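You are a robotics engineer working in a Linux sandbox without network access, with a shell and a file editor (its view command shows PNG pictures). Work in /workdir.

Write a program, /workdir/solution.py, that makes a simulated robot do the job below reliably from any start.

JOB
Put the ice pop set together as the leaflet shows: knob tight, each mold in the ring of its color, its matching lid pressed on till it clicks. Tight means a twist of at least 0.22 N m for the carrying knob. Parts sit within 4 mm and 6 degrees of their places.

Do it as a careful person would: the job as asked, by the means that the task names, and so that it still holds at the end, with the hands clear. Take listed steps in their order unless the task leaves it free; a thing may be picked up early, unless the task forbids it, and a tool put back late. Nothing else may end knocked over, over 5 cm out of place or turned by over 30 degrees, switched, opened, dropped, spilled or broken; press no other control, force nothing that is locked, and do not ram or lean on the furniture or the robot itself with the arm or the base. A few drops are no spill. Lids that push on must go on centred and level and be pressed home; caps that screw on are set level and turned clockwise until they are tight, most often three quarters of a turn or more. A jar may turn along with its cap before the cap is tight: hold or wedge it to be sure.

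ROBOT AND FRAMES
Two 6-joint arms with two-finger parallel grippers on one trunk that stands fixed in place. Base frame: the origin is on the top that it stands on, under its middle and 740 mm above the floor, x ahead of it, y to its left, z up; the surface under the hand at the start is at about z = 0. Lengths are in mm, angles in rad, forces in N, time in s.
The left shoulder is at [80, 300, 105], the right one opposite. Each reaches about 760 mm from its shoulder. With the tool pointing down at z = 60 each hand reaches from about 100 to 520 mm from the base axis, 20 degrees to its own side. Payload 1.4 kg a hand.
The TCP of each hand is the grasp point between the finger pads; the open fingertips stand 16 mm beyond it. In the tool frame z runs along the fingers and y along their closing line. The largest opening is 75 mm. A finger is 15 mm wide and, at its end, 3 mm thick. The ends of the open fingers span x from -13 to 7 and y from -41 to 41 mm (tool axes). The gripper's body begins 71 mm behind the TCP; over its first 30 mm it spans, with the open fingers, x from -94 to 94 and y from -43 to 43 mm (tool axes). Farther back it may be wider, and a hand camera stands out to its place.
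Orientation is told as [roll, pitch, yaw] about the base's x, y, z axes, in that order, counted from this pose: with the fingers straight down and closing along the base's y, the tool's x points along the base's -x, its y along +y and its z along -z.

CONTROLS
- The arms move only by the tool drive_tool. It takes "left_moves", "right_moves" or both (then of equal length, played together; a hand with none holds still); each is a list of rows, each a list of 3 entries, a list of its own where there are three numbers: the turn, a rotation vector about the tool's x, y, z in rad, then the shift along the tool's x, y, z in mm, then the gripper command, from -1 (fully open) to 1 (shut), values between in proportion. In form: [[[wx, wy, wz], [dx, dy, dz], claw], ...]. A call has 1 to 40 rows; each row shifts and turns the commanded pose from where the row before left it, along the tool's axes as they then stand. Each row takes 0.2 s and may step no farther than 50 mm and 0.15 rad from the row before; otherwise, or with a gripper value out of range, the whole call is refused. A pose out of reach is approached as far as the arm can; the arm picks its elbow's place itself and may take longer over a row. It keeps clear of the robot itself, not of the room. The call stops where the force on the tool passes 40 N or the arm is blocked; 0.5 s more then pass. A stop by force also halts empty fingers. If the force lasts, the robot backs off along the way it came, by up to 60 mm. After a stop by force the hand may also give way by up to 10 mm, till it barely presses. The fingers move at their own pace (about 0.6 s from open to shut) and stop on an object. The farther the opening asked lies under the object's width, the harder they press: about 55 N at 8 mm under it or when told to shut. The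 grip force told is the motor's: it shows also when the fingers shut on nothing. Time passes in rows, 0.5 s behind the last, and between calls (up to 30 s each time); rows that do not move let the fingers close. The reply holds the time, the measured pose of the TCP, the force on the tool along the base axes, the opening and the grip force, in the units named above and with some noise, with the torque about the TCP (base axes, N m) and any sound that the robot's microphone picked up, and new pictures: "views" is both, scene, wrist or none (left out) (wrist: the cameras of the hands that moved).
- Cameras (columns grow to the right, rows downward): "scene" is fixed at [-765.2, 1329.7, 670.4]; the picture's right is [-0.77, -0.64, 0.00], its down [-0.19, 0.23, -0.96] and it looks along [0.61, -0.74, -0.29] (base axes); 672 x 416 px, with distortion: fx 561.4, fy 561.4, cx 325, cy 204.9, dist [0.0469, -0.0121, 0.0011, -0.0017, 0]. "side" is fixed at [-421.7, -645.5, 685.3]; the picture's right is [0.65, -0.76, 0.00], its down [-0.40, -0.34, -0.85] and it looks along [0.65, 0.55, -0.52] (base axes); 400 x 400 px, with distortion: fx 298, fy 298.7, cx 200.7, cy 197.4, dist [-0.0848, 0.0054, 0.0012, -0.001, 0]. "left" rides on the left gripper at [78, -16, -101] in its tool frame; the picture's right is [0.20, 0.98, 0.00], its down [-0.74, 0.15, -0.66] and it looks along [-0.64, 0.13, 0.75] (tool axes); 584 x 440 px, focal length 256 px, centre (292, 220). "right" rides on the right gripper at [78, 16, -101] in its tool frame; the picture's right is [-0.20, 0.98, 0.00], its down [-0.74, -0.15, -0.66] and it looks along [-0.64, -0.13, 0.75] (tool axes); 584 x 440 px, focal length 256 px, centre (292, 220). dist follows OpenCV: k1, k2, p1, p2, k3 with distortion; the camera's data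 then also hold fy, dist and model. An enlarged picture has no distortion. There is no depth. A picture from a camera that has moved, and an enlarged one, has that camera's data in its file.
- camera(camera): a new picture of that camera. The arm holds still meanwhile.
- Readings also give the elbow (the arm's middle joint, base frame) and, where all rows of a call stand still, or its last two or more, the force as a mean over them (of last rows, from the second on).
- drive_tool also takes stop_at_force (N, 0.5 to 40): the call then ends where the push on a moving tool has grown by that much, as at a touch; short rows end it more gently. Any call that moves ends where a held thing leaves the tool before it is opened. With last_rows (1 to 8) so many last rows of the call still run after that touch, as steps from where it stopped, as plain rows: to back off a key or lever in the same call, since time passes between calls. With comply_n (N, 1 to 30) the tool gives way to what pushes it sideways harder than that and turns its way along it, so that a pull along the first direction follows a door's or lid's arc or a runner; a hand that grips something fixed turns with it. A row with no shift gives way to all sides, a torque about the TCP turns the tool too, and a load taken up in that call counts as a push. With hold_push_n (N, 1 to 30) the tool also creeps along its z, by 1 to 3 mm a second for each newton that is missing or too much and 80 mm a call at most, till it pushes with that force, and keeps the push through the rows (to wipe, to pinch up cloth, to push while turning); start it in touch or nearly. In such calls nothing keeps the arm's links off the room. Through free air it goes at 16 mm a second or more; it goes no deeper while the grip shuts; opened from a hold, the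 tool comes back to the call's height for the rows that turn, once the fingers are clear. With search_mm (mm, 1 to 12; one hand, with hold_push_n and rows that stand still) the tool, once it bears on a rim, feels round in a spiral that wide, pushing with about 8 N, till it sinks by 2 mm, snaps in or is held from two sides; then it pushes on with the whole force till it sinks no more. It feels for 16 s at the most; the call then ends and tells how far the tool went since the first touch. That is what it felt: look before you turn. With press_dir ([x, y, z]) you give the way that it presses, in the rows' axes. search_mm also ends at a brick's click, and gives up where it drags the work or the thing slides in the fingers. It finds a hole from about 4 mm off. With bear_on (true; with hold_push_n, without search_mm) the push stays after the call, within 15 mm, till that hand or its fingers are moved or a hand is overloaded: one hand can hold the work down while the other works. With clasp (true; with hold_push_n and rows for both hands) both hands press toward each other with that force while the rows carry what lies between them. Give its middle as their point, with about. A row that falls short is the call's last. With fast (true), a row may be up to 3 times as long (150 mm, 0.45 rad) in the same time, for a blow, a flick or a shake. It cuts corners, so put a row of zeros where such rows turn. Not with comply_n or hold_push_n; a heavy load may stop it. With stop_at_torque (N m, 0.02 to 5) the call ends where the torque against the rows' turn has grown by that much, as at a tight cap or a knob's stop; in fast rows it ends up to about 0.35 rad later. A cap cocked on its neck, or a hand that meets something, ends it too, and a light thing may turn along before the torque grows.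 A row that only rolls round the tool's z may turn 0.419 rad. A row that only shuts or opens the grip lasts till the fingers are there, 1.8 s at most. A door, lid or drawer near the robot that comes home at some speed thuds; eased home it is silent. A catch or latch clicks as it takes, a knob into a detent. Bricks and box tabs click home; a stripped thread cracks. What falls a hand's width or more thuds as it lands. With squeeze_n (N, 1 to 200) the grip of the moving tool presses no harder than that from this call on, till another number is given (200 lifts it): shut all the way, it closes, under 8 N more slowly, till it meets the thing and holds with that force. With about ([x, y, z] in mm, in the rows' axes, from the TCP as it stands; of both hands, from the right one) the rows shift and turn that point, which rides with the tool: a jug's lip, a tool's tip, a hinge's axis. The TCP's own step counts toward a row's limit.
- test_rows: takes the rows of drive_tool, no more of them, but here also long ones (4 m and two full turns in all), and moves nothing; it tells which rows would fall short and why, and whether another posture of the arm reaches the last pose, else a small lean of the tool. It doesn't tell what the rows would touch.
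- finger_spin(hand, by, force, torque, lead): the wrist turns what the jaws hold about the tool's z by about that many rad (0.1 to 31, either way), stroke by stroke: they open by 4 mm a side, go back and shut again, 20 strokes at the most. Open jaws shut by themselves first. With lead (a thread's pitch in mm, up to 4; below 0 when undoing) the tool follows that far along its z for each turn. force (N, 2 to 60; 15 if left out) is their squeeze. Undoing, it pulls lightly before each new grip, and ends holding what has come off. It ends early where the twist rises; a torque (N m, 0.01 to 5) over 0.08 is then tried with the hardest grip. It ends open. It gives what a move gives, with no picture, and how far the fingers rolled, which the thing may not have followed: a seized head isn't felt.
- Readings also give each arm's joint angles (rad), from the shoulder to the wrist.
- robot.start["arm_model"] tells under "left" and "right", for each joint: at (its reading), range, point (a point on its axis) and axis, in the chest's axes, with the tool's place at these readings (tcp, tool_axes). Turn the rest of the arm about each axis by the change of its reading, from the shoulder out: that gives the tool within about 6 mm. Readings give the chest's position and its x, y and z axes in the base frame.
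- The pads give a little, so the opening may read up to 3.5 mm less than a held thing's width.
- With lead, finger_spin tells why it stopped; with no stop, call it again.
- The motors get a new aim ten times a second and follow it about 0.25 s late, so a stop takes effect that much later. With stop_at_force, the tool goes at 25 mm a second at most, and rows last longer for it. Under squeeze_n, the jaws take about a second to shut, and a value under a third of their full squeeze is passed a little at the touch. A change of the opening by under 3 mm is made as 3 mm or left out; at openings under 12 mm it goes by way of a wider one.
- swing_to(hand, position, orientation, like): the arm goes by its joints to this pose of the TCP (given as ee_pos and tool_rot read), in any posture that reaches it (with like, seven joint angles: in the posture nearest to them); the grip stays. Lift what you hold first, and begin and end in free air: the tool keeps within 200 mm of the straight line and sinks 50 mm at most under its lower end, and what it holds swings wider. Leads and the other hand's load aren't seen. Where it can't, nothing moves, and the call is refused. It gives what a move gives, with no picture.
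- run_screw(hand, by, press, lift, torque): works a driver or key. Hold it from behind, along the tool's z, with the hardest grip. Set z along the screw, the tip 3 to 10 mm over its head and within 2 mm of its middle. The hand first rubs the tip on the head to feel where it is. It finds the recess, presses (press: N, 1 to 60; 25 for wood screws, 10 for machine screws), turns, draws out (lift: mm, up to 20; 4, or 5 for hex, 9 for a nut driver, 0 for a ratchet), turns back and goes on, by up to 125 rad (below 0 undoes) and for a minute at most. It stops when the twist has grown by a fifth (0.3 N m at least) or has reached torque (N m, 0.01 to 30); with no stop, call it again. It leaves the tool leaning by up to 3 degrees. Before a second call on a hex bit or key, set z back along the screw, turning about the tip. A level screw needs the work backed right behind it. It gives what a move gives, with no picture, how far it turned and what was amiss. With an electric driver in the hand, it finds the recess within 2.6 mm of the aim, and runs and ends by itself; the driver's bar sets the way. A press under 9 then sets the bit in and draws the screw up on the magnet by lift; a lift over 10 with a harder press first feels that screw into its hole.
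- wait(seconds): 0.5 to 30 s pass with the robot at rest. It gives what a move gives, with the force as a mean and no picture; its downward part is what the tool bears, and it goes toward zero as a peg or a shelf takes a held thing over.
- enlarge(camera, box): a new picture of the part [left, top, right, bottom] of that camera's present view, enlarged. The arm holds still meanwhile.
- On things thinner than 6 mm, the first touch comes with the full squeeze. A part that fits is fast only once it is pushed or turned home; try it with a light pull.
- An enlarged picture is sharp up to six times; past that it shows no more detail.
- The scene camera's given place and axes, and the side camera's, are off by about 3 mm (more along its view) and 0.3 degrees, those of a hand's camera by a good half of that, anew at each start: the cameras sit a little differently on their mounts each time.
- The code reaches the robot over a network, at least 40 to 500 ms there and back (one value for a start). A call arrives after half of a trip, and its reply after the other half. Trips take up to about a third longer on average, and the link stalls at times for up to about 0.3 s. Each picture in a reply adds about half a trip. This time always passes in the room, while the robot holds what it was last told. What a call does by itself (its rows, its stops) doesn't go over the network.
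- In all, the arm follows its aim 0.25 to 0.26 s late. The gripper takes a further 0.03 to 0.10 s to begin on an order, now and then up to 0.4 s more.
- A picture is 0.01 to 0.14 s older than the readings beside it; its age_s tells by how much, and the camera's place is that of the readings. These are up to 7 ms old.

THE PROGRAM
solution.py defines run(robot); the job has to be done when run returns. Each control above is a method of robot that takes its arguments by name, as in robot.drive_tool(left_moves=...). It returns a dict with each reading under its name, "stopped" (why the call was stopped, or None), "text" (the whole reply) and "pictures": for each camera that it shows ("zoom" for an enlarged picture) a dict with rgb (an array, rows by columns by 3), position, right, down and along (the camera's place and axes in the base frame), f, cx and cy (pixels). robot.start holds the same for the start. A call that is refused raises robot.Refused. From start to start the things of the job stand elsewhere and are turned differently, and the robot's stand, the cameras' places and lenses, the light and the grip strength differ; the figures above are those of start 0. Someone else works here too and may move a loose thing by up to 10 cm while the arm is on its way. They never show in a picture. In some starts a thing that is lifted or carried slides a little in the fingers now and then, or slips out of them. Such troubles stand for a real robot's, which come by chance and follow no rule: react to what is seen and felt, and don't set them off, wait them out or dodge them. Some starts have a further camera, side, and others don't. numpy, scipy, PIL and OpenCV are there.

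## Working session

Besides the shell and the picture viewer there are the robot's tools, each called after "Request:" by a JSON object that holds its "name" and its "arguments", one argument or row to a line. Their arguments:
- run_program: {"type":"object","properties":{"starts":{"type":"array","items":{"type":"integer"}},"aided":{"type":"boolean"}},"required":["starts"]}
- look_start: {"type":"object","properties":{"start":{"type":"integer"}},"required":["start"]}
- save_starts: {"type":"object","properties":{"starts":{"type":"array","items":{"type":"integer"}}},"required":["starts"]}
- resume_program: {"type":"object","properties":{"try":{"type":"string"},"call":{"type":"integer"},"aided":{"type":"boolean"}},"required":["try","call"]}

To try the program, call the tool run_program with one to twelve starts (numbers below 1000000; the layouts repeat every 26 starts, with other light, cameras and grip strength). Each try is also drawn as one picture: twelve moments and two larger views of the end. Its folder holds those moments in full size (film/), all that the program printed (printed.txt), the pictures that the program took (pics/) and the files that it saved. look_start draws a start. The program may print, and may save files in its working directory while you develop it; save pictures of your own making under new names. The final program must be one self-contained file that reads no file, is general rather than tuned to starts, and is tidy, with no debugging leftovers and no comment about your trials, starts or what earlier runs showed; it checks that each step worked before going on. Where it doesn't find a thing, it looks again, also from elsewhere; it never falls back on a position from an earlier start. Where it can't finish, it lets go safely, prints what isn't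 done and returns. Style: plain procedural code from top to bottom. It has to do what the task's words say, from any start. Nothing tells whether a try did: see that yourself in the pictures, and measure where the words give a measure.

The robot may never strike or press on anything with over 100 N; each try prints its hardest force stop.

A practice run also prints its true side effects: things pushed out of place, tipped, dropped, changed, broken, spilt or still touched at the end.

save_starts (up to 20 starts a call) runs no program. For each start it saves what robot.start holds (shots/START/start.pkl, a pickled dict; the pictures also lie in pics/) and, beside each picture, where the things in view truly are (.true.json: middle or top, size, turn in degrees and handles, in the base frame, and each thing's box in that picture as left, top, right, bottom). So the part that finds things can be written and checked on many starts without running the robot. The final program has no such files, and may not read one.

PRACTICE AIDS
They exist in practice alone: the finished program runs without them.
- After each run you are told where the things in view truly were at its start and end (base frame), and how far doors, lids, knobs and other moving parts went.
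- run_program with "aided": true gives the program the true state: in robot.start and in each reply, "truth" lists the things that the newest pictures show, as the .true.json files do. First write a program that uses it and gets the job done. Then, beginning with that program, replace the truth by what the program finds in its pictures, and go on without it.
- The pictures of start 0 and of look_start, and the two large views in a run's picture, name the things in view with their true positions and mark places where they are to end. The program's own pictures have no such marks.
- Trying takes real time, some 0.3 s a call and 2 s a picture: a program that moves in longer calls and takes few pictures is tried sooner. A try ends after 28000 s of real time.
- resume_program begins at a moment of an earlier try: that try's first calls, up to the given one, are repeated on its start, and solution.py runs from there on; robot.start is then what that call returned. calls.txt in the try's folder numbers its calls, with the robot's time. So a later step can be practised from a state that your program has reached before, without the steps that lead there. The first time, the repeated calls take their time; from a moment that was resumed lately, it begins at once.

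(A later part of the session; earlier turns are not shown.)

```bash
cd /workdir; python3 - <<'E'
import pickle,numpy as np
from scipy.spatial.transform import Rotation as Rot
np.set_printoptions(precision=3,suppress=True)
for s in (0,1,2,3,9,22):
  d=pickle.load(open(f'shots/{s}/start.pkl','rb'))
  print(s,d['chest position'],d['chest axes'],list(d['pictures']))
  for h in('left','right'):
    m=d['arm_model'][h]
    at=np.array(m['at']);P=np.array(m['point']);A=np.array(m['axis'])
    # go to q=0 (q5=pi/2)
    q=np.array([0,0,0,np.pi/2,np.pi/2,np.pi/2,0])
    R=np.eye(3);t=np.zeros(3);pts=[];axs=[]
    for i in range(7):
        pts.append(R@P[i]+t);axs.append(R@A[i])
        if i==2: continue
        a=A[i]/np.linalg.norm(A[i])
        Ri=Rot.from_rotvec(a*(q[i]-at[i])).as_matrix()
        t=t+R@(P[i]-Ri@P[i]);R=R@Ri
    if s<2: print(h,np.array(pts),np.array(axs))
    print(h,R@np.array(m['tcp'])+t,(R@np.array(m['tool_axes']).T).ravel())
    p=d['pictures'][h]
    Rt=Rot.from_euler('xyz',d[h+'_tool_rot']).as_matrix()@np.diag([-1,1,-1.])
    print('  cam',Rt.T@(p['position']-d[h+'_ee_pos']),Rt.T@p['right'],Rt.T@p['down'],Rt.T@p['along'],p['f'],p['cx'],p['cy'],p['rgb'].shape,p.get('dist'))
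E
python3 - <<'E'
import pickle,numpy as np
np.set_printoptions(precision=2,suppress=True)
for s in range(26):
  d=pickle.load(open(f'/workdir/shots/{s}/start.pkl','rb'))
  p=d['pictures']
  print(s,[ (c,p[c]['position'].round().tolist(),round(p[c]['f']),p[c]['rgb'].shape[:2]) for c in('scene','side') if c in p],p['left']['f'],p['right']['f'],d['left_ee_pos'][2],d['right_ee_pos'][2])
E
```

```text
0 [-0.1, -0.0, 105.1] [[1.0, 0.0, 0.0], [0.0, 1.0, 0.0], [0.0, 0.0, 1.0]] ['scene', 'right', 'left', 'side']
left [[ 60.    300.    -40.9  ]
 [ 80.001 299.975   0.   ]
 [ 80.001 299.975   0.   ]
 [ 79.977 299.955 263.97 ]
 [324.988 299.956 323.962]
 [364.548 299.988 249.974]
 [324.98  299.989 214.637]] [[ 0.  0. -1.]
 [-0.  1.  0.]
 [ 0.  0.  0.]
 [-0.  1. -0.]
 [-0.  1. -0.]
 [ 1.  0. -0.]
 [ 0.  0.  1.]]
left [281.021 299.963  83.681] [-1. -0. -0. -0.  1. -0.  0.  0. -1.]
  cam [  78.57   -15.554 -100.966] [0.201 0.98  0.   ] [-0.739  0.152 -0.656] [-0.643  0.132  0.755] 255.9 292.0 220.0 (440, 584, 3) None
right [[  60.    -300.     -40.9  ]
 [  80.001 -299.954    0.   ]
 [  80.001 -299.954    0.   ]
 [  79.926 -299.955  264.039]
 [ 325.011 -299.989  324.06 ]
 [ 364.468 -299.976  250.019]
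 [ 324.927 -300.042  214.715]] [[ 0.  0.  1.]
 [-0.  1.  0.]
 [ 0.  0.  0.]
 [-0.  1. -0.]
 [-0.  1. -0.]
 [-1. -0.  0.]
 [-0. -0. -1.]]
right [ 280.927 -299.997   83.745] [-1. -0. -0.  0.  1. -0.  0. -0. -1.]
  cam [  77.806   15.982 -100.952] [-0.205  0.979  0.   ] [-0.738 -0.154 -0.656] [-0.642 -0.135  0.754] 255.9 292.0 220.0 (440, 584, 3) None
1 [0.1, 0.0, 105.0] [[1.0, 0.0, 0.0], [0.0, 1.0, 0.0], [0.0, 0.0, 1.0]] ['scene', 'right', 'left', 'side']
left [[ 60.    300.    -40.9  ]
 [ 80.021 300.021   0.   ]
 [ 80.021 300.021   0.   ]
 [ 79.986 300.026 264.004]
 [325.015 299.914 324.014]
 [364.49  299.953 250.032]
 [325.033 299.964 214.809]] [[ 0.  0. -1.]
 [ 0.  1.  0.]
 [ 0.  0.  0.]
 [ 0.  1. -0.]
 [ 0.  1.  0.]
 [ 1. -0.  0.]
 [-0.  0.  1.]]
left [281.025 299.945  83.775] [-1.  0.  0.  0.  1. -0. -0.  0. -1.]
  cam [  76.48   -15.703 -101.369] [0.202 0.979 0.001] [-0.739  0.154 -0.656] [-0.642  0.132  0.755] 255.9 292.0 220.0 (440, 584, 3) None
right [[  60.    -300.     -40.9  ]
 [  80.001 -299.957    0.   ]
 [  80.001 -299.957    0.   ]
 [  79.92  -299.983  264.038]
 [ 324.957 -299.954  324.018]
 [ 364.508 -299.952  249.977]
 [ 324.98  -299.989  214.692]] [[ 0.  0.  1.]
 [-0.  1.  0.]
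 [ 0.  0.  0.]
 [-0.  1. -0.]
 [-0.  1. -0.]
 [-1. -0.  0.]
 [-0.  0. -1.]]
right [ 280.976 -299.962   83.681] [-1.  0. -0.  0.  1.  0. -0.  0. -1.]
  cam [  78.113   16.223 -100.482] [-0.204  0.979  0.   ] [-0.739 -0.153 -0.656] [-0.643 -0.134  0.755] 255.9 292.0 220.0 (440, 584, 3) None
2 [-0.1, 0.1, 105.1] [[1.0, 0.0, 0.0], [0.0, 1.0, 0.0], [0.0, 0.0, 1.0]] ['scene', 'right', 'left', 'side']
left [280.993 300.051  83.681] [-1. -0.  0. -0.  1.  0. -0.  0. -1.]
  cam [  77.176  -17.16  -101.434] [0.203 0.979 0.   ] [-0.739  0.153 -0.656] [-0.642  0.133  0.755] 255.9 292.0 220.0 (440, 584, 3) None
right [ 280.99  -300.052   83.727] [-1.  0. -0.  0.  1.  0.  0. -0. -1.]
  cam [  77.391   16.412 -100.981] [-0.203  0.979  0.   ] [-0.739 -0.154 -0.656] [-0.642 -0.134  0.755] 255.9 292.0 220.0 (440, 584, 3) None
3 [-0.1, 0.1, 104.9] [[1.0, 0.0, 0.0], [0.0, 1.0, 0.0], [0.0, 0.0, 1.0]] ['scene', 'right', 'left', 'side']
left [280.971 300.019  83.752] [-1.  0. -0.  0.  1. -0.  0. -0. -1.]
  cam [  77.37   -17.285 -101.48 ] [0.203 0.979 0.   ] [-0.739  0.153 -0.656] [-0.643  0.133  0.755] 255.9 292.0 220.0 (440, 584, 3) None
right [ 280.935 -300.066   83.772] [-1.  0.  0.  0.  1. -0.  0.  0. -1.]
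  cam [  77.299   16.503 -101.267] [-0.204  0.979  0.001] [-0.738 -0.154 -0.657] [-0.643 -0.135  0.754] 255.9 292.0 220.0 (440, 584, 3) None
9 [-0.1, 0.1, 104.9] [[1.0, 0.0, 0.0], [0.0, 1.0, 0.0], [0.0, 0.0, 1.0]] ['scene', 'right', 'left', 'side']
left [281.011 299.943  83.679] [-1.  0. -0.  0.  1. -0.  0. -0. -1.]
  cam [  76.757  -15.257 -101.659] [0.203 0.979 0.001] [-0.739  0.153 -0.656] [-0.643  0.132  0.755] 255.9 292.0 220.0 (440, 584, 3) None
right [ 280.936 -300.043   83.792] [-1. -0. -0. -0.  1.  0.  0. -0. -1.]
  cam [  77.678   15.98  -101.085] [-0.204  0.979  0.   ] [-0.738 -0.153 -0.657] [-0.643 -0.134  0.754] 255.9 292.0 220.0 (440, 584, 3) None
22 [0.0, 0.0, 104.9] [[1.0, 0.0, 0.0], [0.0, 1.0, 0.0], [0.0, 0.0, 1.0]] ['scene', 'right', 'left', 'side']
left [280.982 299.961  83.763] [-1.  0.  0. -0.  1. -0.  0.  0. -1.]
  cam [  78.295  -14.998 -101.219] [0.203 0.979 0.002] [-0.738  0.154 -0.657] [-0.644  0.132  0.754] 255.9 292.0 220.0 (440, 584, 3) None
right [ 280.971 -300.027   83.669] [-1.  0. -0. -0.  1. -0.  0. -0. -1.]
  cam [  77.628   16.01  -100.728] [-0.202  0.979  0.003] [-0.738 -0.15  -0.658] [-0.644 -0.135  0.753] 255.9 292.0 220.0 (440, 584, 3) None
0 [('scene', [-765.0, 1330.0, 670.0], 561, (416, 672)), ('side', [-422.0, -646.0, 685.0], 298, (400, 400))] 255.9 255.9 113.0 118.9
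1 [('scene', [-277.0, 722.0, 569.0], 502, (416, 672)), ('side', [-47.0, -430.0, 973.0], 321, (400, 400))] 255.9 255.9 127.5 126.7
2 [('scene', [-418.0, 1003.0, 564.0], 561, (416, 672)), ('side', [-1039.0, 1204.0, 1519.0], 490, (400, 400))] 255.9 255.9 109.2 125.4
3 [('scene', [-883.0, 973.0, 867.0], 561, (416, 672)), ('side', [-137.0, 287.0, 976.0], 316, (400, 400))] 255.9 255.9 118.5 117.5
4 [('scene', [-393.0, -915.0, 401.0], 542, (416, 672)), ('side', [-107.0, 524.0, 839.0], 437, (400, 400))] 255.9 255.9 112.1 118.9
5 [('scene', [-590.0, 1308.0, 597.0], 561, (416, 672)), ('side', [100.0, 615.0, 782.0], 340, (400, 400))] 255.9 255.9 113.5 119.1
6 [('scene', [-416.0, 920.0, 679.0], 561, (416, 672)), ('side', [-183.0, -752.0, 886.0], 283, (400, 400))] 255.9 255.9 113.2 119.3
7 [('scene', [-365.0, 603.0, 523.0], 552, (416, 672)), ('side', [-290.0, -780.0, 846.0], 314, (400, 400))] 255.9 255.9 112.9 119.3
8 [('scene', [-336.0, 1081.0, 371.0], 561, (416, 672)), ('side', [-823.0, 1384.0, 1452.0], 490, (400, 400))] 255.9 255.9 112.6 119.6
9 [('scene', [582.0, 1058.0, 342.0], 538, (416, 672)), ('side', [-135.0, -323.0, 880.0], 398, (400, 400))] 255.9 255.9 127.5 128.4
10 [('scene', [-282.0, 573.0, 555.0], 561, (416, 672)), ('side', [-467.0, 733.0, 1466.0], 490, (400, 400))] 255.9 255.9 124.4 115.7
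11 [('scene', [432.0, 988.0, 512.0], 507, (416, 672)), ('side', [-987.0, 2182.0, 1512.0], 490, (400, 400))] 255.9 255.9 103.8 123.6
12 [('scene', [-390.0, -762.0, 549.0], 546, (416, 672)), ('side', [67.0, 619.0, 948.0], 331, (400, 400))] 255.9 255.9 112.5 119.2
13 [('scene', [168.0, 878.0, 376.0], 529, (416, 672)), ('side', [-205.0, 522.0, 1255.0], 490, (400, 400))] 255.9 255.9 116.5 123.2
14 [('scene', [-418.0, 552.0, 531.0], 561, (416, 672)), ('side', [591.0, -710.0, 942.0], 327, (400, 400))] 255.9 255.9 115.0 118.4
15 [('scene', [-336.0, 492.0, 482.0], 522, (416, 672)), ('side', [618.0, 868.0, 928.0], 490, (400, 400))] 255.9 255.9 112.8 119.5
16 [('scene', [-349.0, 739.0, 364.0], 557, (416, 672)), ('side', [-425.0, 1068.0, 1352.0], 490, (400, 400))] 255.9 255.9 113.5 119.7
17 [('scene', [-160.0, 654.0, 565.0], 489, (416, 672)), ('side', [-481.0, 692.0, 1508.0], 490, (400, 400))] 255.9 255.9 113.2 119.4
18 [('scene', [-344.0, 1258.0, 854.0], 561, (416, 672)), ('side', [-646.0, 2069.0, 1586.0], 490, (400, 400))] 255.9 255.9 112.7 119.1
19 [('scene', [-399.0, 468.0, 358.0], 518, (416, 672)), ('side', [-164.0, 235.0, 933.0], 344, (400, 400))] 255.9 255.9 112.7 119.4
20 [('scene', [-296.0, 587.0, 476.0], 561, (416, 672)), ('side', [-103.0, -780.0, 1311.0], 456, (400, 400))] 255.9 255.9 112.6 119.1
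21 [('scene', [-544.0, 1172.0, 541.0], 561, (416, 672)), ('side', [-895.0, 1662.0, 1383.0], 490, (400, 400))] 255.9 255.9 123.8 124.5
22 [('scene', [563.0, 1142.0, 344.0], 561, (416, 672)), ('side', [-439.0, 1338.0, 1267.0], 490, (400, 400))] 255.9 255.9 111.1 119.1
23 [('scene', [-425.0, 930.0, 482.0], 561, (416, 672)), ('side', [569.0, -316.0, 978.0], 334, (400, 400))] 255.9 255.9 110.3 119.6
24 [('scene', [-496.0, 1300.0, 747.0], 561, (416, 672)), ('side', [-70.0, 454.0, 880.0], 395, (400, 400))] 255.9 255.9 109.9 118.9
25 [('scene', [-725.0, 1860.0, 713.0], 561, (416, 672)), ('side', [-285.0, 833.0, 1018.0], 490, (400, 400))] 255.9 255.9 120.0 119.5
```

```bash
cd /workdir; mkdir -p dev; cat > dev/kin.py <<'E'
import numpy as np
from scipy.spatial.transform import Rotation as Rot
R0=np.diag([-1.,1,-1])
BASE={'left':np.array([60.,300,105]),'right':np.array([60.,-300,105])}
LO=np.array([-2.58,-1.536,0.035,-1.536,-1.536,-2.059]);HI=np.array([2.58,2.059,3.054,1.536,1.536,2.059])
def rx(a): c,s=np.cos(a),np.sin(a);return np.array([[1,0,0],[0,c,-s],[0,s,c]])
def ry(a): c,s=np.cos(a),np.sin(a);return np.array([[c,0,s],[0,1,0],[-s,0,c]])
def rz(a): c,s=np.cos(a),np.sin(a);return np.array([[c,-s,0],[s,c,0],[0,0,1]])
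def canon(h,q):
    s=1 if h=='right' else -1
    return np.array([s*q[0],q[1],q[3],q[4],-s*(q[5]-np.pi/2),-s*q[6]])
def uncanon(h,a):
    s=1 if h=='right' else -1
    return [s*a[0],a[1],0.,a[2],a[3],np.pi/2-s*a[4],-s*a[5]]
def fk(h,a):
    A=rz(a[0]);S=BASE[h]+A@[20,0,0]
    B=A@ry(a[1]);E=S+B@[0,0,264]
    C=B@ry(a[2]-np.pi/2);J=E+C@[245,0,60]
    D=C@ry(a[3]-np.pi/2);W=J+D@[0,0,-74]
    R=D@rx(a[4])@rz(a[5])@R0
    return W+R@[44,0,166.3],R,(S,E,J,W)
L2=np.hypot(245,60);B2=np.arctan2(60,245)
def ik(h,p,R):
    W=p-R@[44,0,166.3]-BASE[h]
    a1=np.arctan2(W[1],W[0])
    M=rz(-a1)@R@R0
    a5=np.arcsin(np.clip(-M[1,2],-1,1));ph=np.arctan2(M[0,2],M[2,2]);a6=np.arctan2(M[1,0],M[1,1])
    r=np.hypot(W[0],W[1])-20+74*np.sin(ph);z=W[2]+74*np.cos(ph)
    d=np.hypot(r,z)
    c=(264**2+d*d-L2*L2)/(2*264*d)
    if abs(c)>1: return None
    a2=np.arctan2(r,z)-np.arccos(c)
    f=np.arctan2(-(z-264*np.cos(a2)),r-264*np.sin(a2))+B2
    return np.array([a1,a2,f-a2+np.pi/2,ph-f+np.pi/2,a5,a6])
def margin(a):
    return -9 if a is None else float(min((a-LO).min(),(HI-a).min()))
def pose(r,h):
    return np.array(r[h+'_ee_pos'],float), Rot.from_euler('xyz',r[h+'_tool_rot']).as_matrix()@R0
def rpy(R): return Rot.from_matrix(R@R0).as_euler('xyz')
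def tool(pitch=0,yaw=0,spin=0,side=0): return rz(yaw)@ry(-pitch)@rx(side)@rz(spin)@R0
if __name__=='__main__':
    np.set_printoptions(precision=3,suppress=True)
    a=canon('right',[0.515, -0.04, 0.0, 1.307, 1.407, 1.808, 0.459]);p,R,_=fk('right',a);print(p,rpy(R),a,ik('right',p,R))
    for spin in (0,90):
      print('spin',spin,' min pitch (deg) by radius (cols) and z (rows)')
      rs=range(100,760,40);print('    ',*['%4d'%r for r in rs])
      for z in range(300,-1,-20):
        row=[]
        for r in rs:
            ok=[pt for pt in range(-60,100,2) if margin(ik('right',BASE['right']*[1,1,0]+[r,0,z],tool(np.radians(pt),0,np.radians(spin))))>0.03]
            row.append('%4d'%ok[0] if ok else '   .')
        print('%4d'%z,*row)
E
python3 dev/kin.py
```

```text
[ 329.559 -170.575  267.114] [ 0.013 -0.52  -0.004] [ 0.515 -0.04   1.307  1.407 -0.237 -0.459] [ 0.515 -0.04   1.307  1.407 -0.237 -0.459]
spin 0  min pitch (deg) by radius (cols) and z (rows)
      100  140  180  220  260  300  340  380  420  460  500  540  580  620  660  700  740
 300   50   42   36   34   32   30   32   34   36   42   48   54   60   68   76   86    .
 280   46   38   32   28   26   26   28   30   32   38   44   50   58   64   72   82   96
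 260   42   34   28   24   22   22   24   26   30   34   40   48   54   62   70   80   92
 240   38   28   22   20   18   18   20   22   26   30   36   44   52   58   68   76   90
 220   32   22   16   14   14   14   16   18   22   28   34   42   48   56   64   74   86
 200   26   16   10    8    8   10   12   14   18   24   30   38   46   54   62   72   84
 180   20   10    4    4    4    6    8   12   16   20   28   36   44   52   60   70   82
 160   10    2   -2   -2   -2    0    4    8   12   18   24   32   40   48   58   66   78
 140    0   -8  -10   -8   -6   -4    0    4    8   14   22   30   38   46   56   64   76
 120  -12  -16  -16  -14  -12   -8   -4    0    6   12   20   28   36   44   54   62   74
 100  -26  -26  -24  -20  -16  -12   -8   -2    2   10   16   26   34   42   52   62   74
  80  -40  -36  -30  -26  -20  -16  -10   -6    0    6   14   24   32   40   50   60   72
  60  -54  -44  -36  -30  -26  -20  -14   -8   -2    4   12   22   30   38   48   58   70
  40  -60  -52  -42  -36  -30  -24  -18  -12   -4    2   10   20   28   38   46   58   70
  20  -60  -58  -48  -40  -34  -26  -20  -14   -8    0    8   18   28   36   46   56   68
   0  -60  -60  -52  -44  -36  -30  -22  -16  -10   -2    8   16   26   34   44   56   68
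spin 90  min pitch (deg) by radius (cols) and z (rows)
      100  140  180  220  260  300  340  380  420  460  500  540  580  620  660  700  740
 300    .    .   38   32   28   28   28   28   30   32   38   44   50   58   66   76   94
 280    .    .   34   28   24   24   24   24   26   30   34   40   48   54   64   74   88
 260    .    .   28   24   20   20   20   20   22   26   30   38   44   52   60   70   84
 240    .    .   24   18   16   16   16   18   20   22   28   34   42   50   58   68   82
 220    .   30   18   14   12   12   12   14   16   20   24   30   38   46   54   64   78
 200    .   22   14   10    8    8    8   10   12   16   22   28   36   44   52   62   76
 180    .   16    8    4    2    4    4    6   10   14   18   26   34   42   50   60   72
 160    .    8    2   -2   -2   -2    0    4    6   10   16   22   30   38   48   58   70
 140   14    0   -6   -8   -6   -6   -4    0    4    8   14   20   28   36   46   56   68
 120    2   -8  -12  -12  -12  -10   -6   -4    0    6   10   18   26   34   44   54   66
 100  -12  -18  -20  -18  -16  -14  -10   -6   -2    2    8   16   24   32   42   52   64
  80  -26  -28  -26  -24  -22  -18  -14  -10   -6    0    6   14   22   30   40   50   64
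  60  -40  -36  -34  -30  -26  -22  -18  -12   -8   -2    4   12   20   30   38   50   62
  40  -50  -44  -40  -34  -30  -26  -20  -16  -10   -4    2   10   18   28   38   48   62
  20  -60  -52  -46  -40  -34  -28  -24  -18  -12   -6    0    8   18   26   36   46   60
   0  -60  -58  -50  -44  -38  -32  -26  -20  -14   -8   -2    6   16   26   34   46   60
```

```bash
cd /workdir; cat > dev/util.py <<'E'
import sys,pickle,numpy as np
sys.path.insert(0,'/workdir/dev')
from kin import *
np.set_printoptions(precision=2,suppress=True,linewidth=200)
LOG=[]
def log(tag,r):
    LOG.append((tag,r)); return r
def save(): pickle.dump(LOG,open('log.pkl','wb'))
def swing(robot,h,p,R):
    a=ik(h,np.array(p,float),R)
    if margin(a)<0: print('no ik',p,a);return None
    try: return robot.swing_to(hand=h,position=[float(x) for x in p],orientation=[float(x) for x in rpy(R)])
    except robot.Refused as e: print('refused',p,e)
E
cat > solution.py <<'E'
import sys; sys.path.insert(0,'/workdir/dev')
from util import *
def run(robot):
    r=robot.drive_tool(left_moves=[[[0,0,0],[0,0,-12],-1]]*2,right_moves=[[[0,0,0],[0,0,-12],-1]]*2)
    swing(robot,'right',[380,-200,280],tool(0.8))
    for p,pt in (([470,-170,230],0.75),([500,-170,260],1.25)):
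        swing(robot,'right',p,tool(pt))
        log('v',robot.camera(camera='right'))
        for box in ([60,0,292,175],[292,0,524,175]):
            log('z',robot.enlarge(camera='right',box=box))
    save()
E
```

```text
(no output)
```

Request:
{"name": "run_program", "arguments": {
  "starts": [12]
}}

```text
start 12: the program ran to its end; ended at 6 s after 10 calls; force stops 0; side effects: none; picture: runs/006_start12/film.png
truly, at the start (base frame, mm): ice pop stand middle [347.0, -70.0, 45.0], turned -90.0 degrees; mold carrier middle [256.0, -299.0, 9.0], turned -21.0 degrees; red ice pop mold middle [438.0, 368.0, 48.0], turned 104.0 degrees; orange ice pop mold middle [566.0, -474.0, 48.0], turned 147.0 degrees; yellow ice pop mold middle [483.0, 206.0, 48.0], turned -89.0 degrees; green ice pop mold middle [437.0, -494.0, 48.0], turned -147.0 degrees; blue ice pop mold middle [158.0, 28.0, 48.0], turned 32.0 degrees; purple ice pop mold middle [326.0, -473.0, 48.0], turned -98.0 degrees; carrying knob middle [159.0, -489.0, 16.0], turned -46.0 degrees; red ice pop lid middle [397.0, 234.0, 18.0], turned 79.0 degrees; orange ice pop lid middle [149.0, 139.0, 18.0], turned 131.0 degrees; yellow ice pop lid middle [160.0, -94.0, 18.0], turned 104.0 degrees; green ice pop lid middle [257.0, 378.0, 18.0], turned 76.0 degrees; blue ice pop lid middle [61.0, 121.0, 18.0], turned -103.0 degrees; purple ice pop lid middle [433.0, 76.0, 18.0], turned -42.0 degrees; lid holder middle [287.0, 175.0, 29.0], turned -90.0 degrees
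truly, at the end (base frame, mm): ice pop stand middle [347.0, -70.0, 45.0], turned -90.0 degrees; mold carrier middle [256.0, -299.0, 9.0], turned -21.0 degrees; red ice pop mold middle [438.0, 368.0, 48.0], turned 104.0 degrees; orange ice pop mold middle [566.0, -474.0, 48.0], turned 147.0 degrees; yellow ice pop mold middle [483.0, 206.0, 48.0], turned -89.0 degrees; green ice pop mold middle [437.0, -494.0, 48.0], turned -147.0 degrees; blue ice pop mold middle [158.0, 28.0, 48.0], turned 32.0 degrees; purple ice pop mold middle [326.0, -473.0, 48.0], turned -98.0 degrees; carrying knob middle [159.0, -489.0, 16.0], turned -46.0 degrees; red ice pop lid middle [397.0, 234.0, 18.0], turned 79.0 degrees; orange ice pop lid middle [149.0, 139.0, 18.0], turned 131.0 degrees; yellow ice pop lid middle [160.0, -94.0, 18.0], turned 104.0 degrees; green ice pop lid middle [257.0, 378.0, 18.0], turned 76.0 degrees; blue ice pop lid middle [61.0, 121.0, 18.0], turned -103.0 degrees; purple ice pop lid middle [433.0, 76.0, 18.0], turned -42.0 degrees; lid holder middle [287.0, 175.0, 29.0], turned -90.0 degrees
```

```bash
cd /workdir; cat > dev/mont.py <<'E'
import sys,cv2,numpy as np
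def mont(ims,cols,scale=1,rot=False):
    ims=[cv2.imread(i) if isinstance(i,str) else i for i in ims]
    if rot: ims=[i[::-1,::-1] for i in ims]
    h=max(i.shape[0] for i in ims);w=max(i.shape[1] for i in ims)
    rows=-(-len(ims)//cols);W=np.zeros((rows*h,cols*w,3),np.uint8)
    for k,i in enumerate(ims): W[k//cols*h:k//cols*h+i.shape[0],k%cols*w:k%cols*w+i.shape[1]]=i
    return cv2.resize(W,None,fx=scale,fy=scale,interpolation=cv2.INTER_AREA if scale<1 else cv2.INTER_CUBIC)
if __name__=='__main__':
    out,cols,scale,rot=sys.argv[1:5]
    cv2.imwrite(out,mont(sys.argv[5:],int(cols),float(scale),rot=='1'))
E
cat runs/006*/printed.txt; ls runs/006*/pics/*.png; python3 dev/mont.py v/m.png 3 1 1 $(ls runs/006*/pics/*.png | grep -v 000_)
```

```text
runs/006_start12/pics/000_left.png
runs/006_start12/pics/000_right.png
runs/006_start12/pics/000_scene.png
runs/006_start12/pics/000_side.png
runs/006_start12/pics/004_right.png
runs/006_start12/pics/005_zoom.png
runs/006_start12/pics/006_zoom.png
runs/006_start12/pics/008_right.png
runs/006_start12/pics/010_zoom.png
runs/006_start12/pics/011_zoom.png
```

View /workdir/v/m.png

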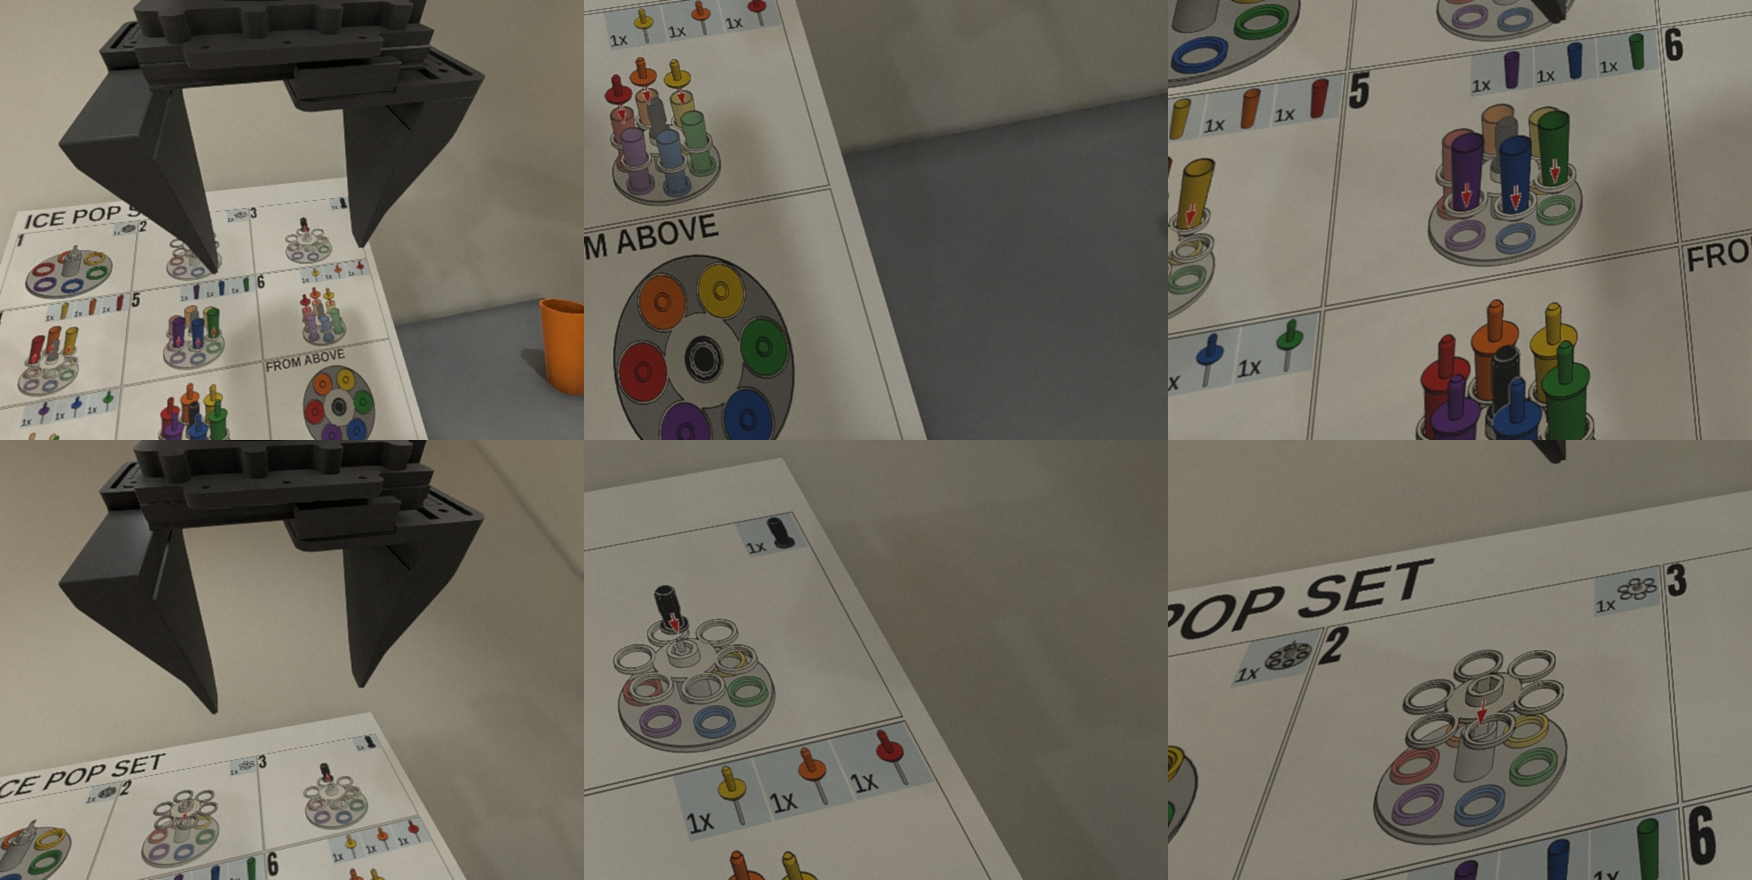

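```bash
cd /workdir; cat >> dev/util.py <<'E'
def camtool(h):
    s=1 if h=='left' else -1
    C=np.array([[0.203*s,0.979,0],[-0.739,0.153*s,-0.656],[-0.643,0.133*s,0.755]]).T
    U,_,V=np.linalg.svd(C)
    return np.array([77.5,-16.2*s,-101.1]),U@V
def lookpose(h,target,R,dist,px=(292,90)):
    c,C=camtool(h)
    d=R@C@np.array([(px[0]-292)/255.9,(px[1]-220)/255.9,1]);d/=np.linalg.norm(d)
    return np.array(target,float)-d*dist-R@c
def azim(h,p): return np.arctan2(p[1]-BASE[h][1],p[0]-BASE[h][0])
def rows_to(p0,Ra,p1,Rb,grip,step=25,ang=0.1):
    w=Rot.from_matrix(Ra.T@Rb).as_rotvec()
    n=max(1,int(np.ceil(max(np.linalg.norm(p1-p0)/step,np.linalg.norm(w)/ang))))
    rows=[];R=Ra
    for i in range(n):
        rows.append([(w/n).tolist(),(R.T@(p1-p0)/n).tolist(),grip]);R=R@Rot.from_rotvec(w/n).as_matrix()
    return rows
def zoomon(robot,h,r,target,size):
    c=r['pictures'][h];d=np.array(target)-c['position'];z=d@c['along']
    u=c['cx']+c['f']*(d@c['right'])/z;v=c['cy']+c['f']*(d@c['down'])/z
    w=max(c['f']*size/z,49);hh=w*440/584
    u=np.clip(u,w,584-w);v=np.clip(v,hh,440-hh)
    return robot.enlarge(camera=h,box=[float(u-w),float(v-hh),float(u+w),float(v+hh)])
E
cat > solution.py <<'E'
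import sys; sys.path.insert(0,'/workdir/dev')
from util import *
def run(robot):
    log('start',robot.start)
    r=robot.drive_tool(left_moves=[[[0,0,0],[0,0,-12],-1]]*2,right_moves=[[[0,0,0],[0,0,-12],-1]]*2)
    swing(robot,'left',[380,330,250],tool(0.6))
    swing(robot,'right',[380,-300,250],tool(0.6))
    def view(h,t,pitch,dist,size,spin=0,side=0,px=(292,100)):
        R=tool(pitch,azim(h,t),spin,side);p=lookpose(h,t,R,dist,px)
        print(h,t,p,margin(ik(h,p,R)))
        if p[2]<135: return
        if swing(robot,h,p,R):
            robot.wait(seconds=0.5)
            r=log('v',robot.camera(camera=h))
            log('z',zoomon(robot,h,r,t,size))
    S=[347,-70,40]
    view('right',S,0.15,235,130,px=(292,60))
    view('right',S,0.5,260,130)
    view('right',[347,-70,70],0.75,210,50,px=(292,50))
    view('right',[347,-70,70],0.1,180,50,px=(292,50))
    C=[256,-299,9]
    view('right',C,0.05,260,130,px=(292,60))
    view('right',[256,-299,9],0.3,270,60,px=(292,60))
    K=[159,-489,16]
    view('right',K,0.1,250,60,px=(292,60))
    M=[566,-474,48]
    view('right',M,0.8,260,90,px=(292,60))
    L=[397,234,18]
    view('left',L,0.2,250,80,px=(292,60))
    view('left',[433,76,18],0.45,280,80,px=(292,60))
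    view('left',[257,378,18],0.1,250,80,px=(292,60))
    view('left',[287,175,58],0.2,230,150,px=(292,100))
    save()
E
```

```text
(no output)
```

Request:
{"name": "run_program", "arguments": {
  "starts": [12],
  "aided": true
}}

```text
start 12: the program ran to its end; ended at 30 s after 43 calls; force stops 0; side effects: none; picture: runs/007_start12/film.png
truly, at the start (base frame, mm): ice pop stand middle [347.0, -70.0, 45.0], turned -90.0 degrees; mold carrier middle [256.0, -299.0, 9.0], turned -21.0 degrees; red ice pop mold middle [438.0, 368.0, 48.0], turned 104.0 degrees; orange ice pop mold middle [566.0, -474.0, 48.0], turned 147.0 degrees; yellow ice pop mold middle [483.0, 206.0, 48.0], turned -89.0 degrees; green ice pop mold middle [437.0, -494.0, 48.0], turned -147.0 degrees; blue ice pop mold middle [158.0, 28.0, 48.0], turned 32.0 degrees; purple ice pop mold middle [326.0, -473.0, 48.0], turned -98.0 degrees; carrying knob middle [159.0, -489.0, 16.0], turned -46.0 degrees; red ice pop lid middle [397.0, 234.0, 18.0], turned 79.0 degrees; orange ice pop lid middle [149.0, 139.0, 18.0], turned 131.0 degrees; yellow ice pop lid middle [160.0, -94.0, 18.0], turned 104.0 degrees; green ice pop lid middle [257.0, 378.0, 18.0], turned 76.0 degrees; blue ice pop lid middle [61.0, 121.0, 18.0], turned -103.0 degrees; purple ice pop lid middle [433.0, 76.0, 18.0], turned -42.0 degrees; lid holder middle [287.0, 175.0, 29.0], turned -90.0 degrees
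truly, at the end (base frame, mm): ice pop stand middle [347.0, -70.0, 45.0], turned -90.0 degrees; mold carrier middle [256.0, -299.0, 9.0], turned -21.0 degrees; red ice pop mold middle [438.0, 368.0, 48.0], turned 104.0 degrees; orange ice pop mold middle [566.0, -474.0, 48.0], turned 147.0 degrees; yellow ice pop mold middle [483.0, 206.0, 48.0], turned -89.0 degrees; green ice pop mold middle [437.0, -494.0, 48.0], turned -147.0 degrees; blue ice pop mold middle [158.0, 28.0, 48.0], turned 32.0 degrees; purple ice pop mold middle [326.0, -473.0, 48.0], turned -98.0 degrees; carrying knob middle [159.0, -489.0, 16.0], turned -46.0 degrees; red ice pop lid middle [397.0, 234.0, 18.0], turned 79.0 degrees; orange ice pop lid middle [149.0, 139.0, 18.0], turned 131.0 degrees; yellow ice pop lid middle [160.0, -94.0, 18.0], turned 104.0 degrees; green ice pop lid middle [257.0, 378.0, 18.0], turned 76.0 degrees; blue ice pop lid middle [61.0, 121.0, 18.0], turned -103.0 degrees; purple ice pop lid middle [433.0, 76.0, 18.0], turned -42.0 degrees; lid holder middle [287.0, 175.0, 29.0], turned -90.0 degrees
right [347, -70, 40] [369.25 -63.4  175.75] -0.020505670027999745
no ik [369.25 -63.4  175.75] [0.65 0.57 0.87 1.56 0.   0.02]
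right [347, -70, 40] [ 297.74 -111.76  174.49] 0.5426158729309463
right [347, -70, 70] [ 325.82 -100.71  183.15] 0.8381481086347715
right [347, -70, 70] [390.69 -49.73 152.48] -0.10693201293759969
no ik [390.69 -49.73 152.48] [0.65 0.77 0.63 1.64 0.   0.03]
right [256, -299, 9] [ 285.92 -306.82  166.4 ] 0.09678416346605512
right [256, -299, 9] [ 241.67 -306.73  177.88] 0.20483300191632425
right [159, -489, 16] [ 163.02 -514.54  165.02] 0.14706641275165522
right [566, -474, 48] [ 482.63 -453.76  183.53] 0.9416586499644668
left [397, 234, 18] [407.9  240.31 168.72] 0.17630703672653203
left [433, 76, 18] [398.1  105.52 191.06] 0.3954042261436821
left [257, 378, 18] [276.72 394.72 167.02] 0.1388243014996844
left [287, 175, 58] [281.38 182.03 178.88] 0.18601372875641364
```

```bash
cd /workdir; python3 dev/mont.py v/m.png 3 1 1 $(ls runs/007*/pics/*zoom.png | head -9)
```

```text
(no output)
```

View /workdir/v/m.png

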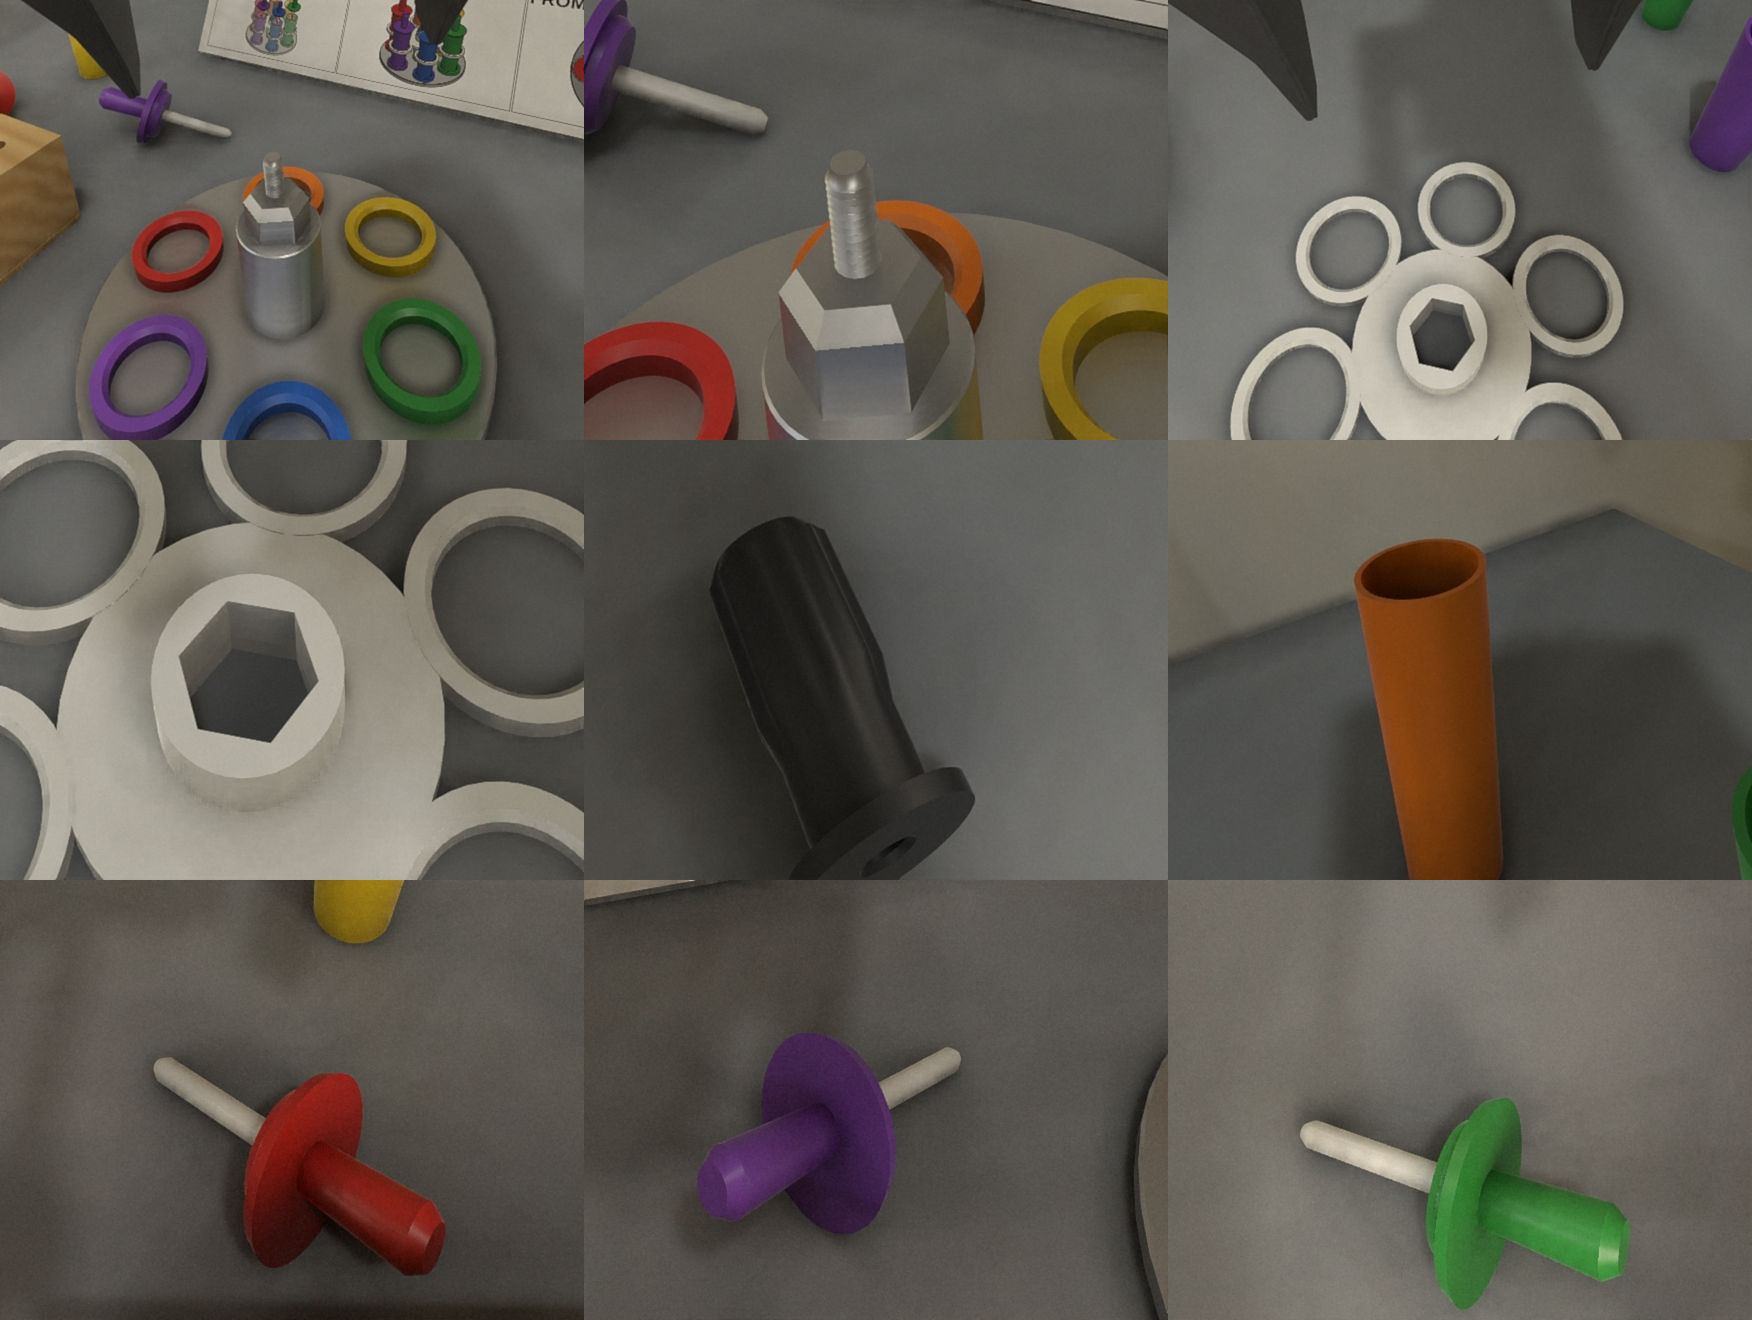

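```bash
cd /workdir; cat > solution.py <<'E'
import sys; sys.path.insert(0,'/workdir/dev')
from util import *
def run(robot):
    log('start',robot.start)
    rng=np.random.default_rng(1)
    S=np.array([t['centre'] for t in robot.start['truth'] if t['name']=='ice pop stand'][0]);S[2]=10
    r=robot.drive_tool(left_moves=[[[0,0,0],[0,0,-12],-1]]*2,right_moves=[[[0,0,0],[0,0,-12],-1]]*2)
    home={'left':[330,380,260],'right':[330,-380,260]}
    for h in home: swing(robot,h,home[h],tool(0.6))
    for h in ('right','left'):
        n=0
        while n<26:
            R=tool(rng.uniform(0,1.0),azim(h,S),rng.uniform(-1.9,1.9),rng.uniform(-0.7,0.7))
            p=lookpose(h,S,R,rng.uniform(230,380),(rng.uniform(200,384),rng.uniform(70,120)))
            a=ik(h,p,R)
            c=p+R@camtool(h)[0]
            if margin(a)<0.08 or p[2]<170 or c[2]<190 or max(p[0],c[0])>470 or min(p[0],c[0])<150: continue
            r=robot.wait(seconds=0.5)
            p0,Ra=pose(r,h)
            a0=canon(h,r[h+'_joint angles'])
            k=max(2,int(np.abs(a-a0).max()/0.07))
            path=[fk(h,a0+(a-a0)*t)[:2] for t in np.linspace(0,1,k)]
            if k>38 or min(min(q[2],(q+Q@camtool(h)[0])[2]-20) for q,Q in path)<160 or max(q[0] for q,Q in path)>480: continue
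            if not swing(robot,h,p,R): continue
            robot.wait(seconds=0.5)
            r=log('v'+h,robot.camera(camera=h)); log('r',robot.wait(seconds=0.5))
            n+=1
        swing(robot,h,home[h],tool(0.6))
    save()
E
```

```text
(no output)
```

Request:
{"name": "run_program", "arguments": {
  "starts": [12,13],
  "aided": true
}}

```text
start 12: the program ran to its end; ended at 261 s after 267 calls; force stops 0; side effects: none; picture: runs/008_start12/film.png
truly, at the start (base frame, mm): ice pop stand middle [347.0, -70.0, 45.0], turned -90.0 degrees; mold carrier middle [256.0, -299.0, 9.0], turned -21.0 degrees; red ice pop mold middle [438.0, 368.0, 48.0], turned 104.0 degrees; orange ice pop mold middle [566.0, -474.0, 48.0], turned 147.0 degrees; yellow ice pop mold middle [483.0, 206.0, 48.0], turned -89.0 degrees; green ice pop mold middle [437.0, -494.0, 48.0], turned -147.0 degrees; blue ice pop mold middle [158.0, 28.0, 48.0], turned 32.0 degrees; purple ice pop mold middle [326.0, -473.0, 48.0], turned -98.0 degrees; carrying knob middle [159.0, -489.0, 16.0], turned -46.0 degrees; red ice pop lid middle [397.0, 234.0, 18.0], turned 79.0 degrees; orange ice pop lid middle [149.0, 139.0, 18.0], turned 131.0 degrees; yellow ice pop lid middle [160.0, -94.0, 18.0], turned 104.0 degrees; green ice pop lid middle [257.0, 378.0, 18.0], turned 76.0 degrees; blue ice pop lid middle [61.0, 121.0, 18.0], turned -103.0 degrees; purple ice pop lid middle [433.0, 76.0, 18.0], turned -42.0 degrees; lid holder middle [287.0, 175.0, 29.0], turned -90.0 degrees
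truly, at the end (base frame, mm): ice pop stand middle [347.0, -70.0, 45.0], turned -90.0 degrees; mold carrier middle [256.0, -299.0, 9.0], turned -21.0 degrees; red ice pop mold middle [438.0, 368.0, 48.0], turned 104.0 degrees; orange ice pop mold middle [566.0, -474.0, 48.0], turned 147.0 degrees; green ice pop mold middle [437.0, -494.0, 48.0], turned -147.0 degrees; blue ice pop mold middle [158.0, 28.0, 48.0], turned 32.0 degrees; purple ice pop mold middle [326.0, -473.0, 48.0], turned -98.0 degrees; carrying knob middle [159.0, -489.0, 16.0], turned -46.0 degrees; red ice pop lid middle [397.0, 234.0, 18.0], turned 79.0 degrees; orange ice pop lid middle [149.0, 139.0, 18.0], turned 131.0 degrees; yellow ice pop lid middle [160.0, -94.0, 18.0], turned 104.0 degrees; green ice pop lid middle [257.0, 378.0, 18.0], turned 76.0 degrees; blue ice pop lid middle [61.0, 121.0, 18.0], turned -103.0 degrees; purple ice pop lid middle [433.0, 76.0, 18.0], turned -42.0 degrees; lid holder middle [287.0, 175.0, 29.0], turned -90.0 degrees

start 13: the program ran to its end; ended at 290 s after 267 calls; force stops 0; side effects: none; picture: runs/008_start13/film.png
truly, at the start (base frame, mm): ice pop stand middle [347.0, -70.0, 45.0], turned -90.0 degrees; mold carrier middle [239.0, -293.0, 9.0], turned -6.0 degrees; red ice pop mold middle [593.0, 184.0, 48.0], turned -4.0 degrees; orange ice pop mold middle [448.0, -376.0, 48.0], turned 102.0 degrees; yellow ice pop mold middle [162.0, 189.0, 48.0], turned -123.0 degrees; green ice pop mold middle [635.0, -370.0, 48.0], turned -148.0 degrees; blue ice pop mold middle [238.0, 329.0, 48.0], turned -147.0 degrees; purple ice pop mold middle [283.0, -518.0, 48.0], turned -37.0 degrees; carrying knob middle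 [415.0, -297.0, 16.0], turned 159.0 degrees; red ice pop lid middle [490.0, 79.0, 18.0], turned -24.0 degrees; orange ice pop lid middle [468.0, 225.0, 18.0], turned 27.0 degrees; yellow ice pop lid middle [367.0, 345.0, 18.0], turned -166.0 degrees; green ice pop lid middle [150.0, -1.0, 18.0], turned -178.0 degrees; blue ice pop lid middle [588.0, 299.0, 18.0], turned 49.0 degrees; purple ice pop lid middle [174.0, -92.0, 18.0], turned -32.0 degrees; lid holder middle [287.0, 175.0, 29.0], turned -90.0 degrees
truly, at the end (base frame, mm): ice pop stand middle [347.0, -70.0, 45.0], turned -90.0 degrees; mold carrier middle [239.0, -293.0, 9.0], turned -6.0 degrees; red ice pop mold middle [593.0, 184.0, 48.0], turned -4.0 degrees; orange ice pop mold middle [448.0, -376.0, 48.0], turned 102.0 degrees; yellow ice pop mold middle [162.0, 189.0, 48.0], turned -123.0 degrees; green ice pop mold middle [635.0, -370.0, 48.0], turned -148.0 degrees; blue ice pop mold middle [238.0, 329.0, 48.0], turned -147.0 degrees; purple ice pop mold middle [283.0, -518.0, 48.0], turned -37.0 degrees; carrying knob middle [415.0, -297.0, 16.0], turned 159.0 degrees; red ice pop lid middle [490.0, 79.0, 18.0], turned -24.0 degrees; orange ice pop lid middle [468.0, 225.0, 18.0], turned 27.0 degrees; yellow ice pop lid middle [367.0, 345.0, 18.0], turned -166.0 degrees; green ice pop lid middle [150.0, -1.0, 18.0], turned -178.0 degrees; blue ice pop lid middle [588.0, 299.0, 18.0], turned 49.0 degrees; purple ice pop lid middle [174.0, -92.0, 18.0], turned -32.0 degrees; lid holder middle [287.0, 175.0, 29.0], turned -90.0 degrees
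```

```bash
cd /workdir; python3 dev/mont.py v/m.png 4 0.75 0 $(ls runs/008_start12/pics/*right.png | head -13 | tail -12); du -sh runs; df -h . | tail -1
```

```text
182M	runs
/dev/vda        252G  1.7G   80G   2% /
```

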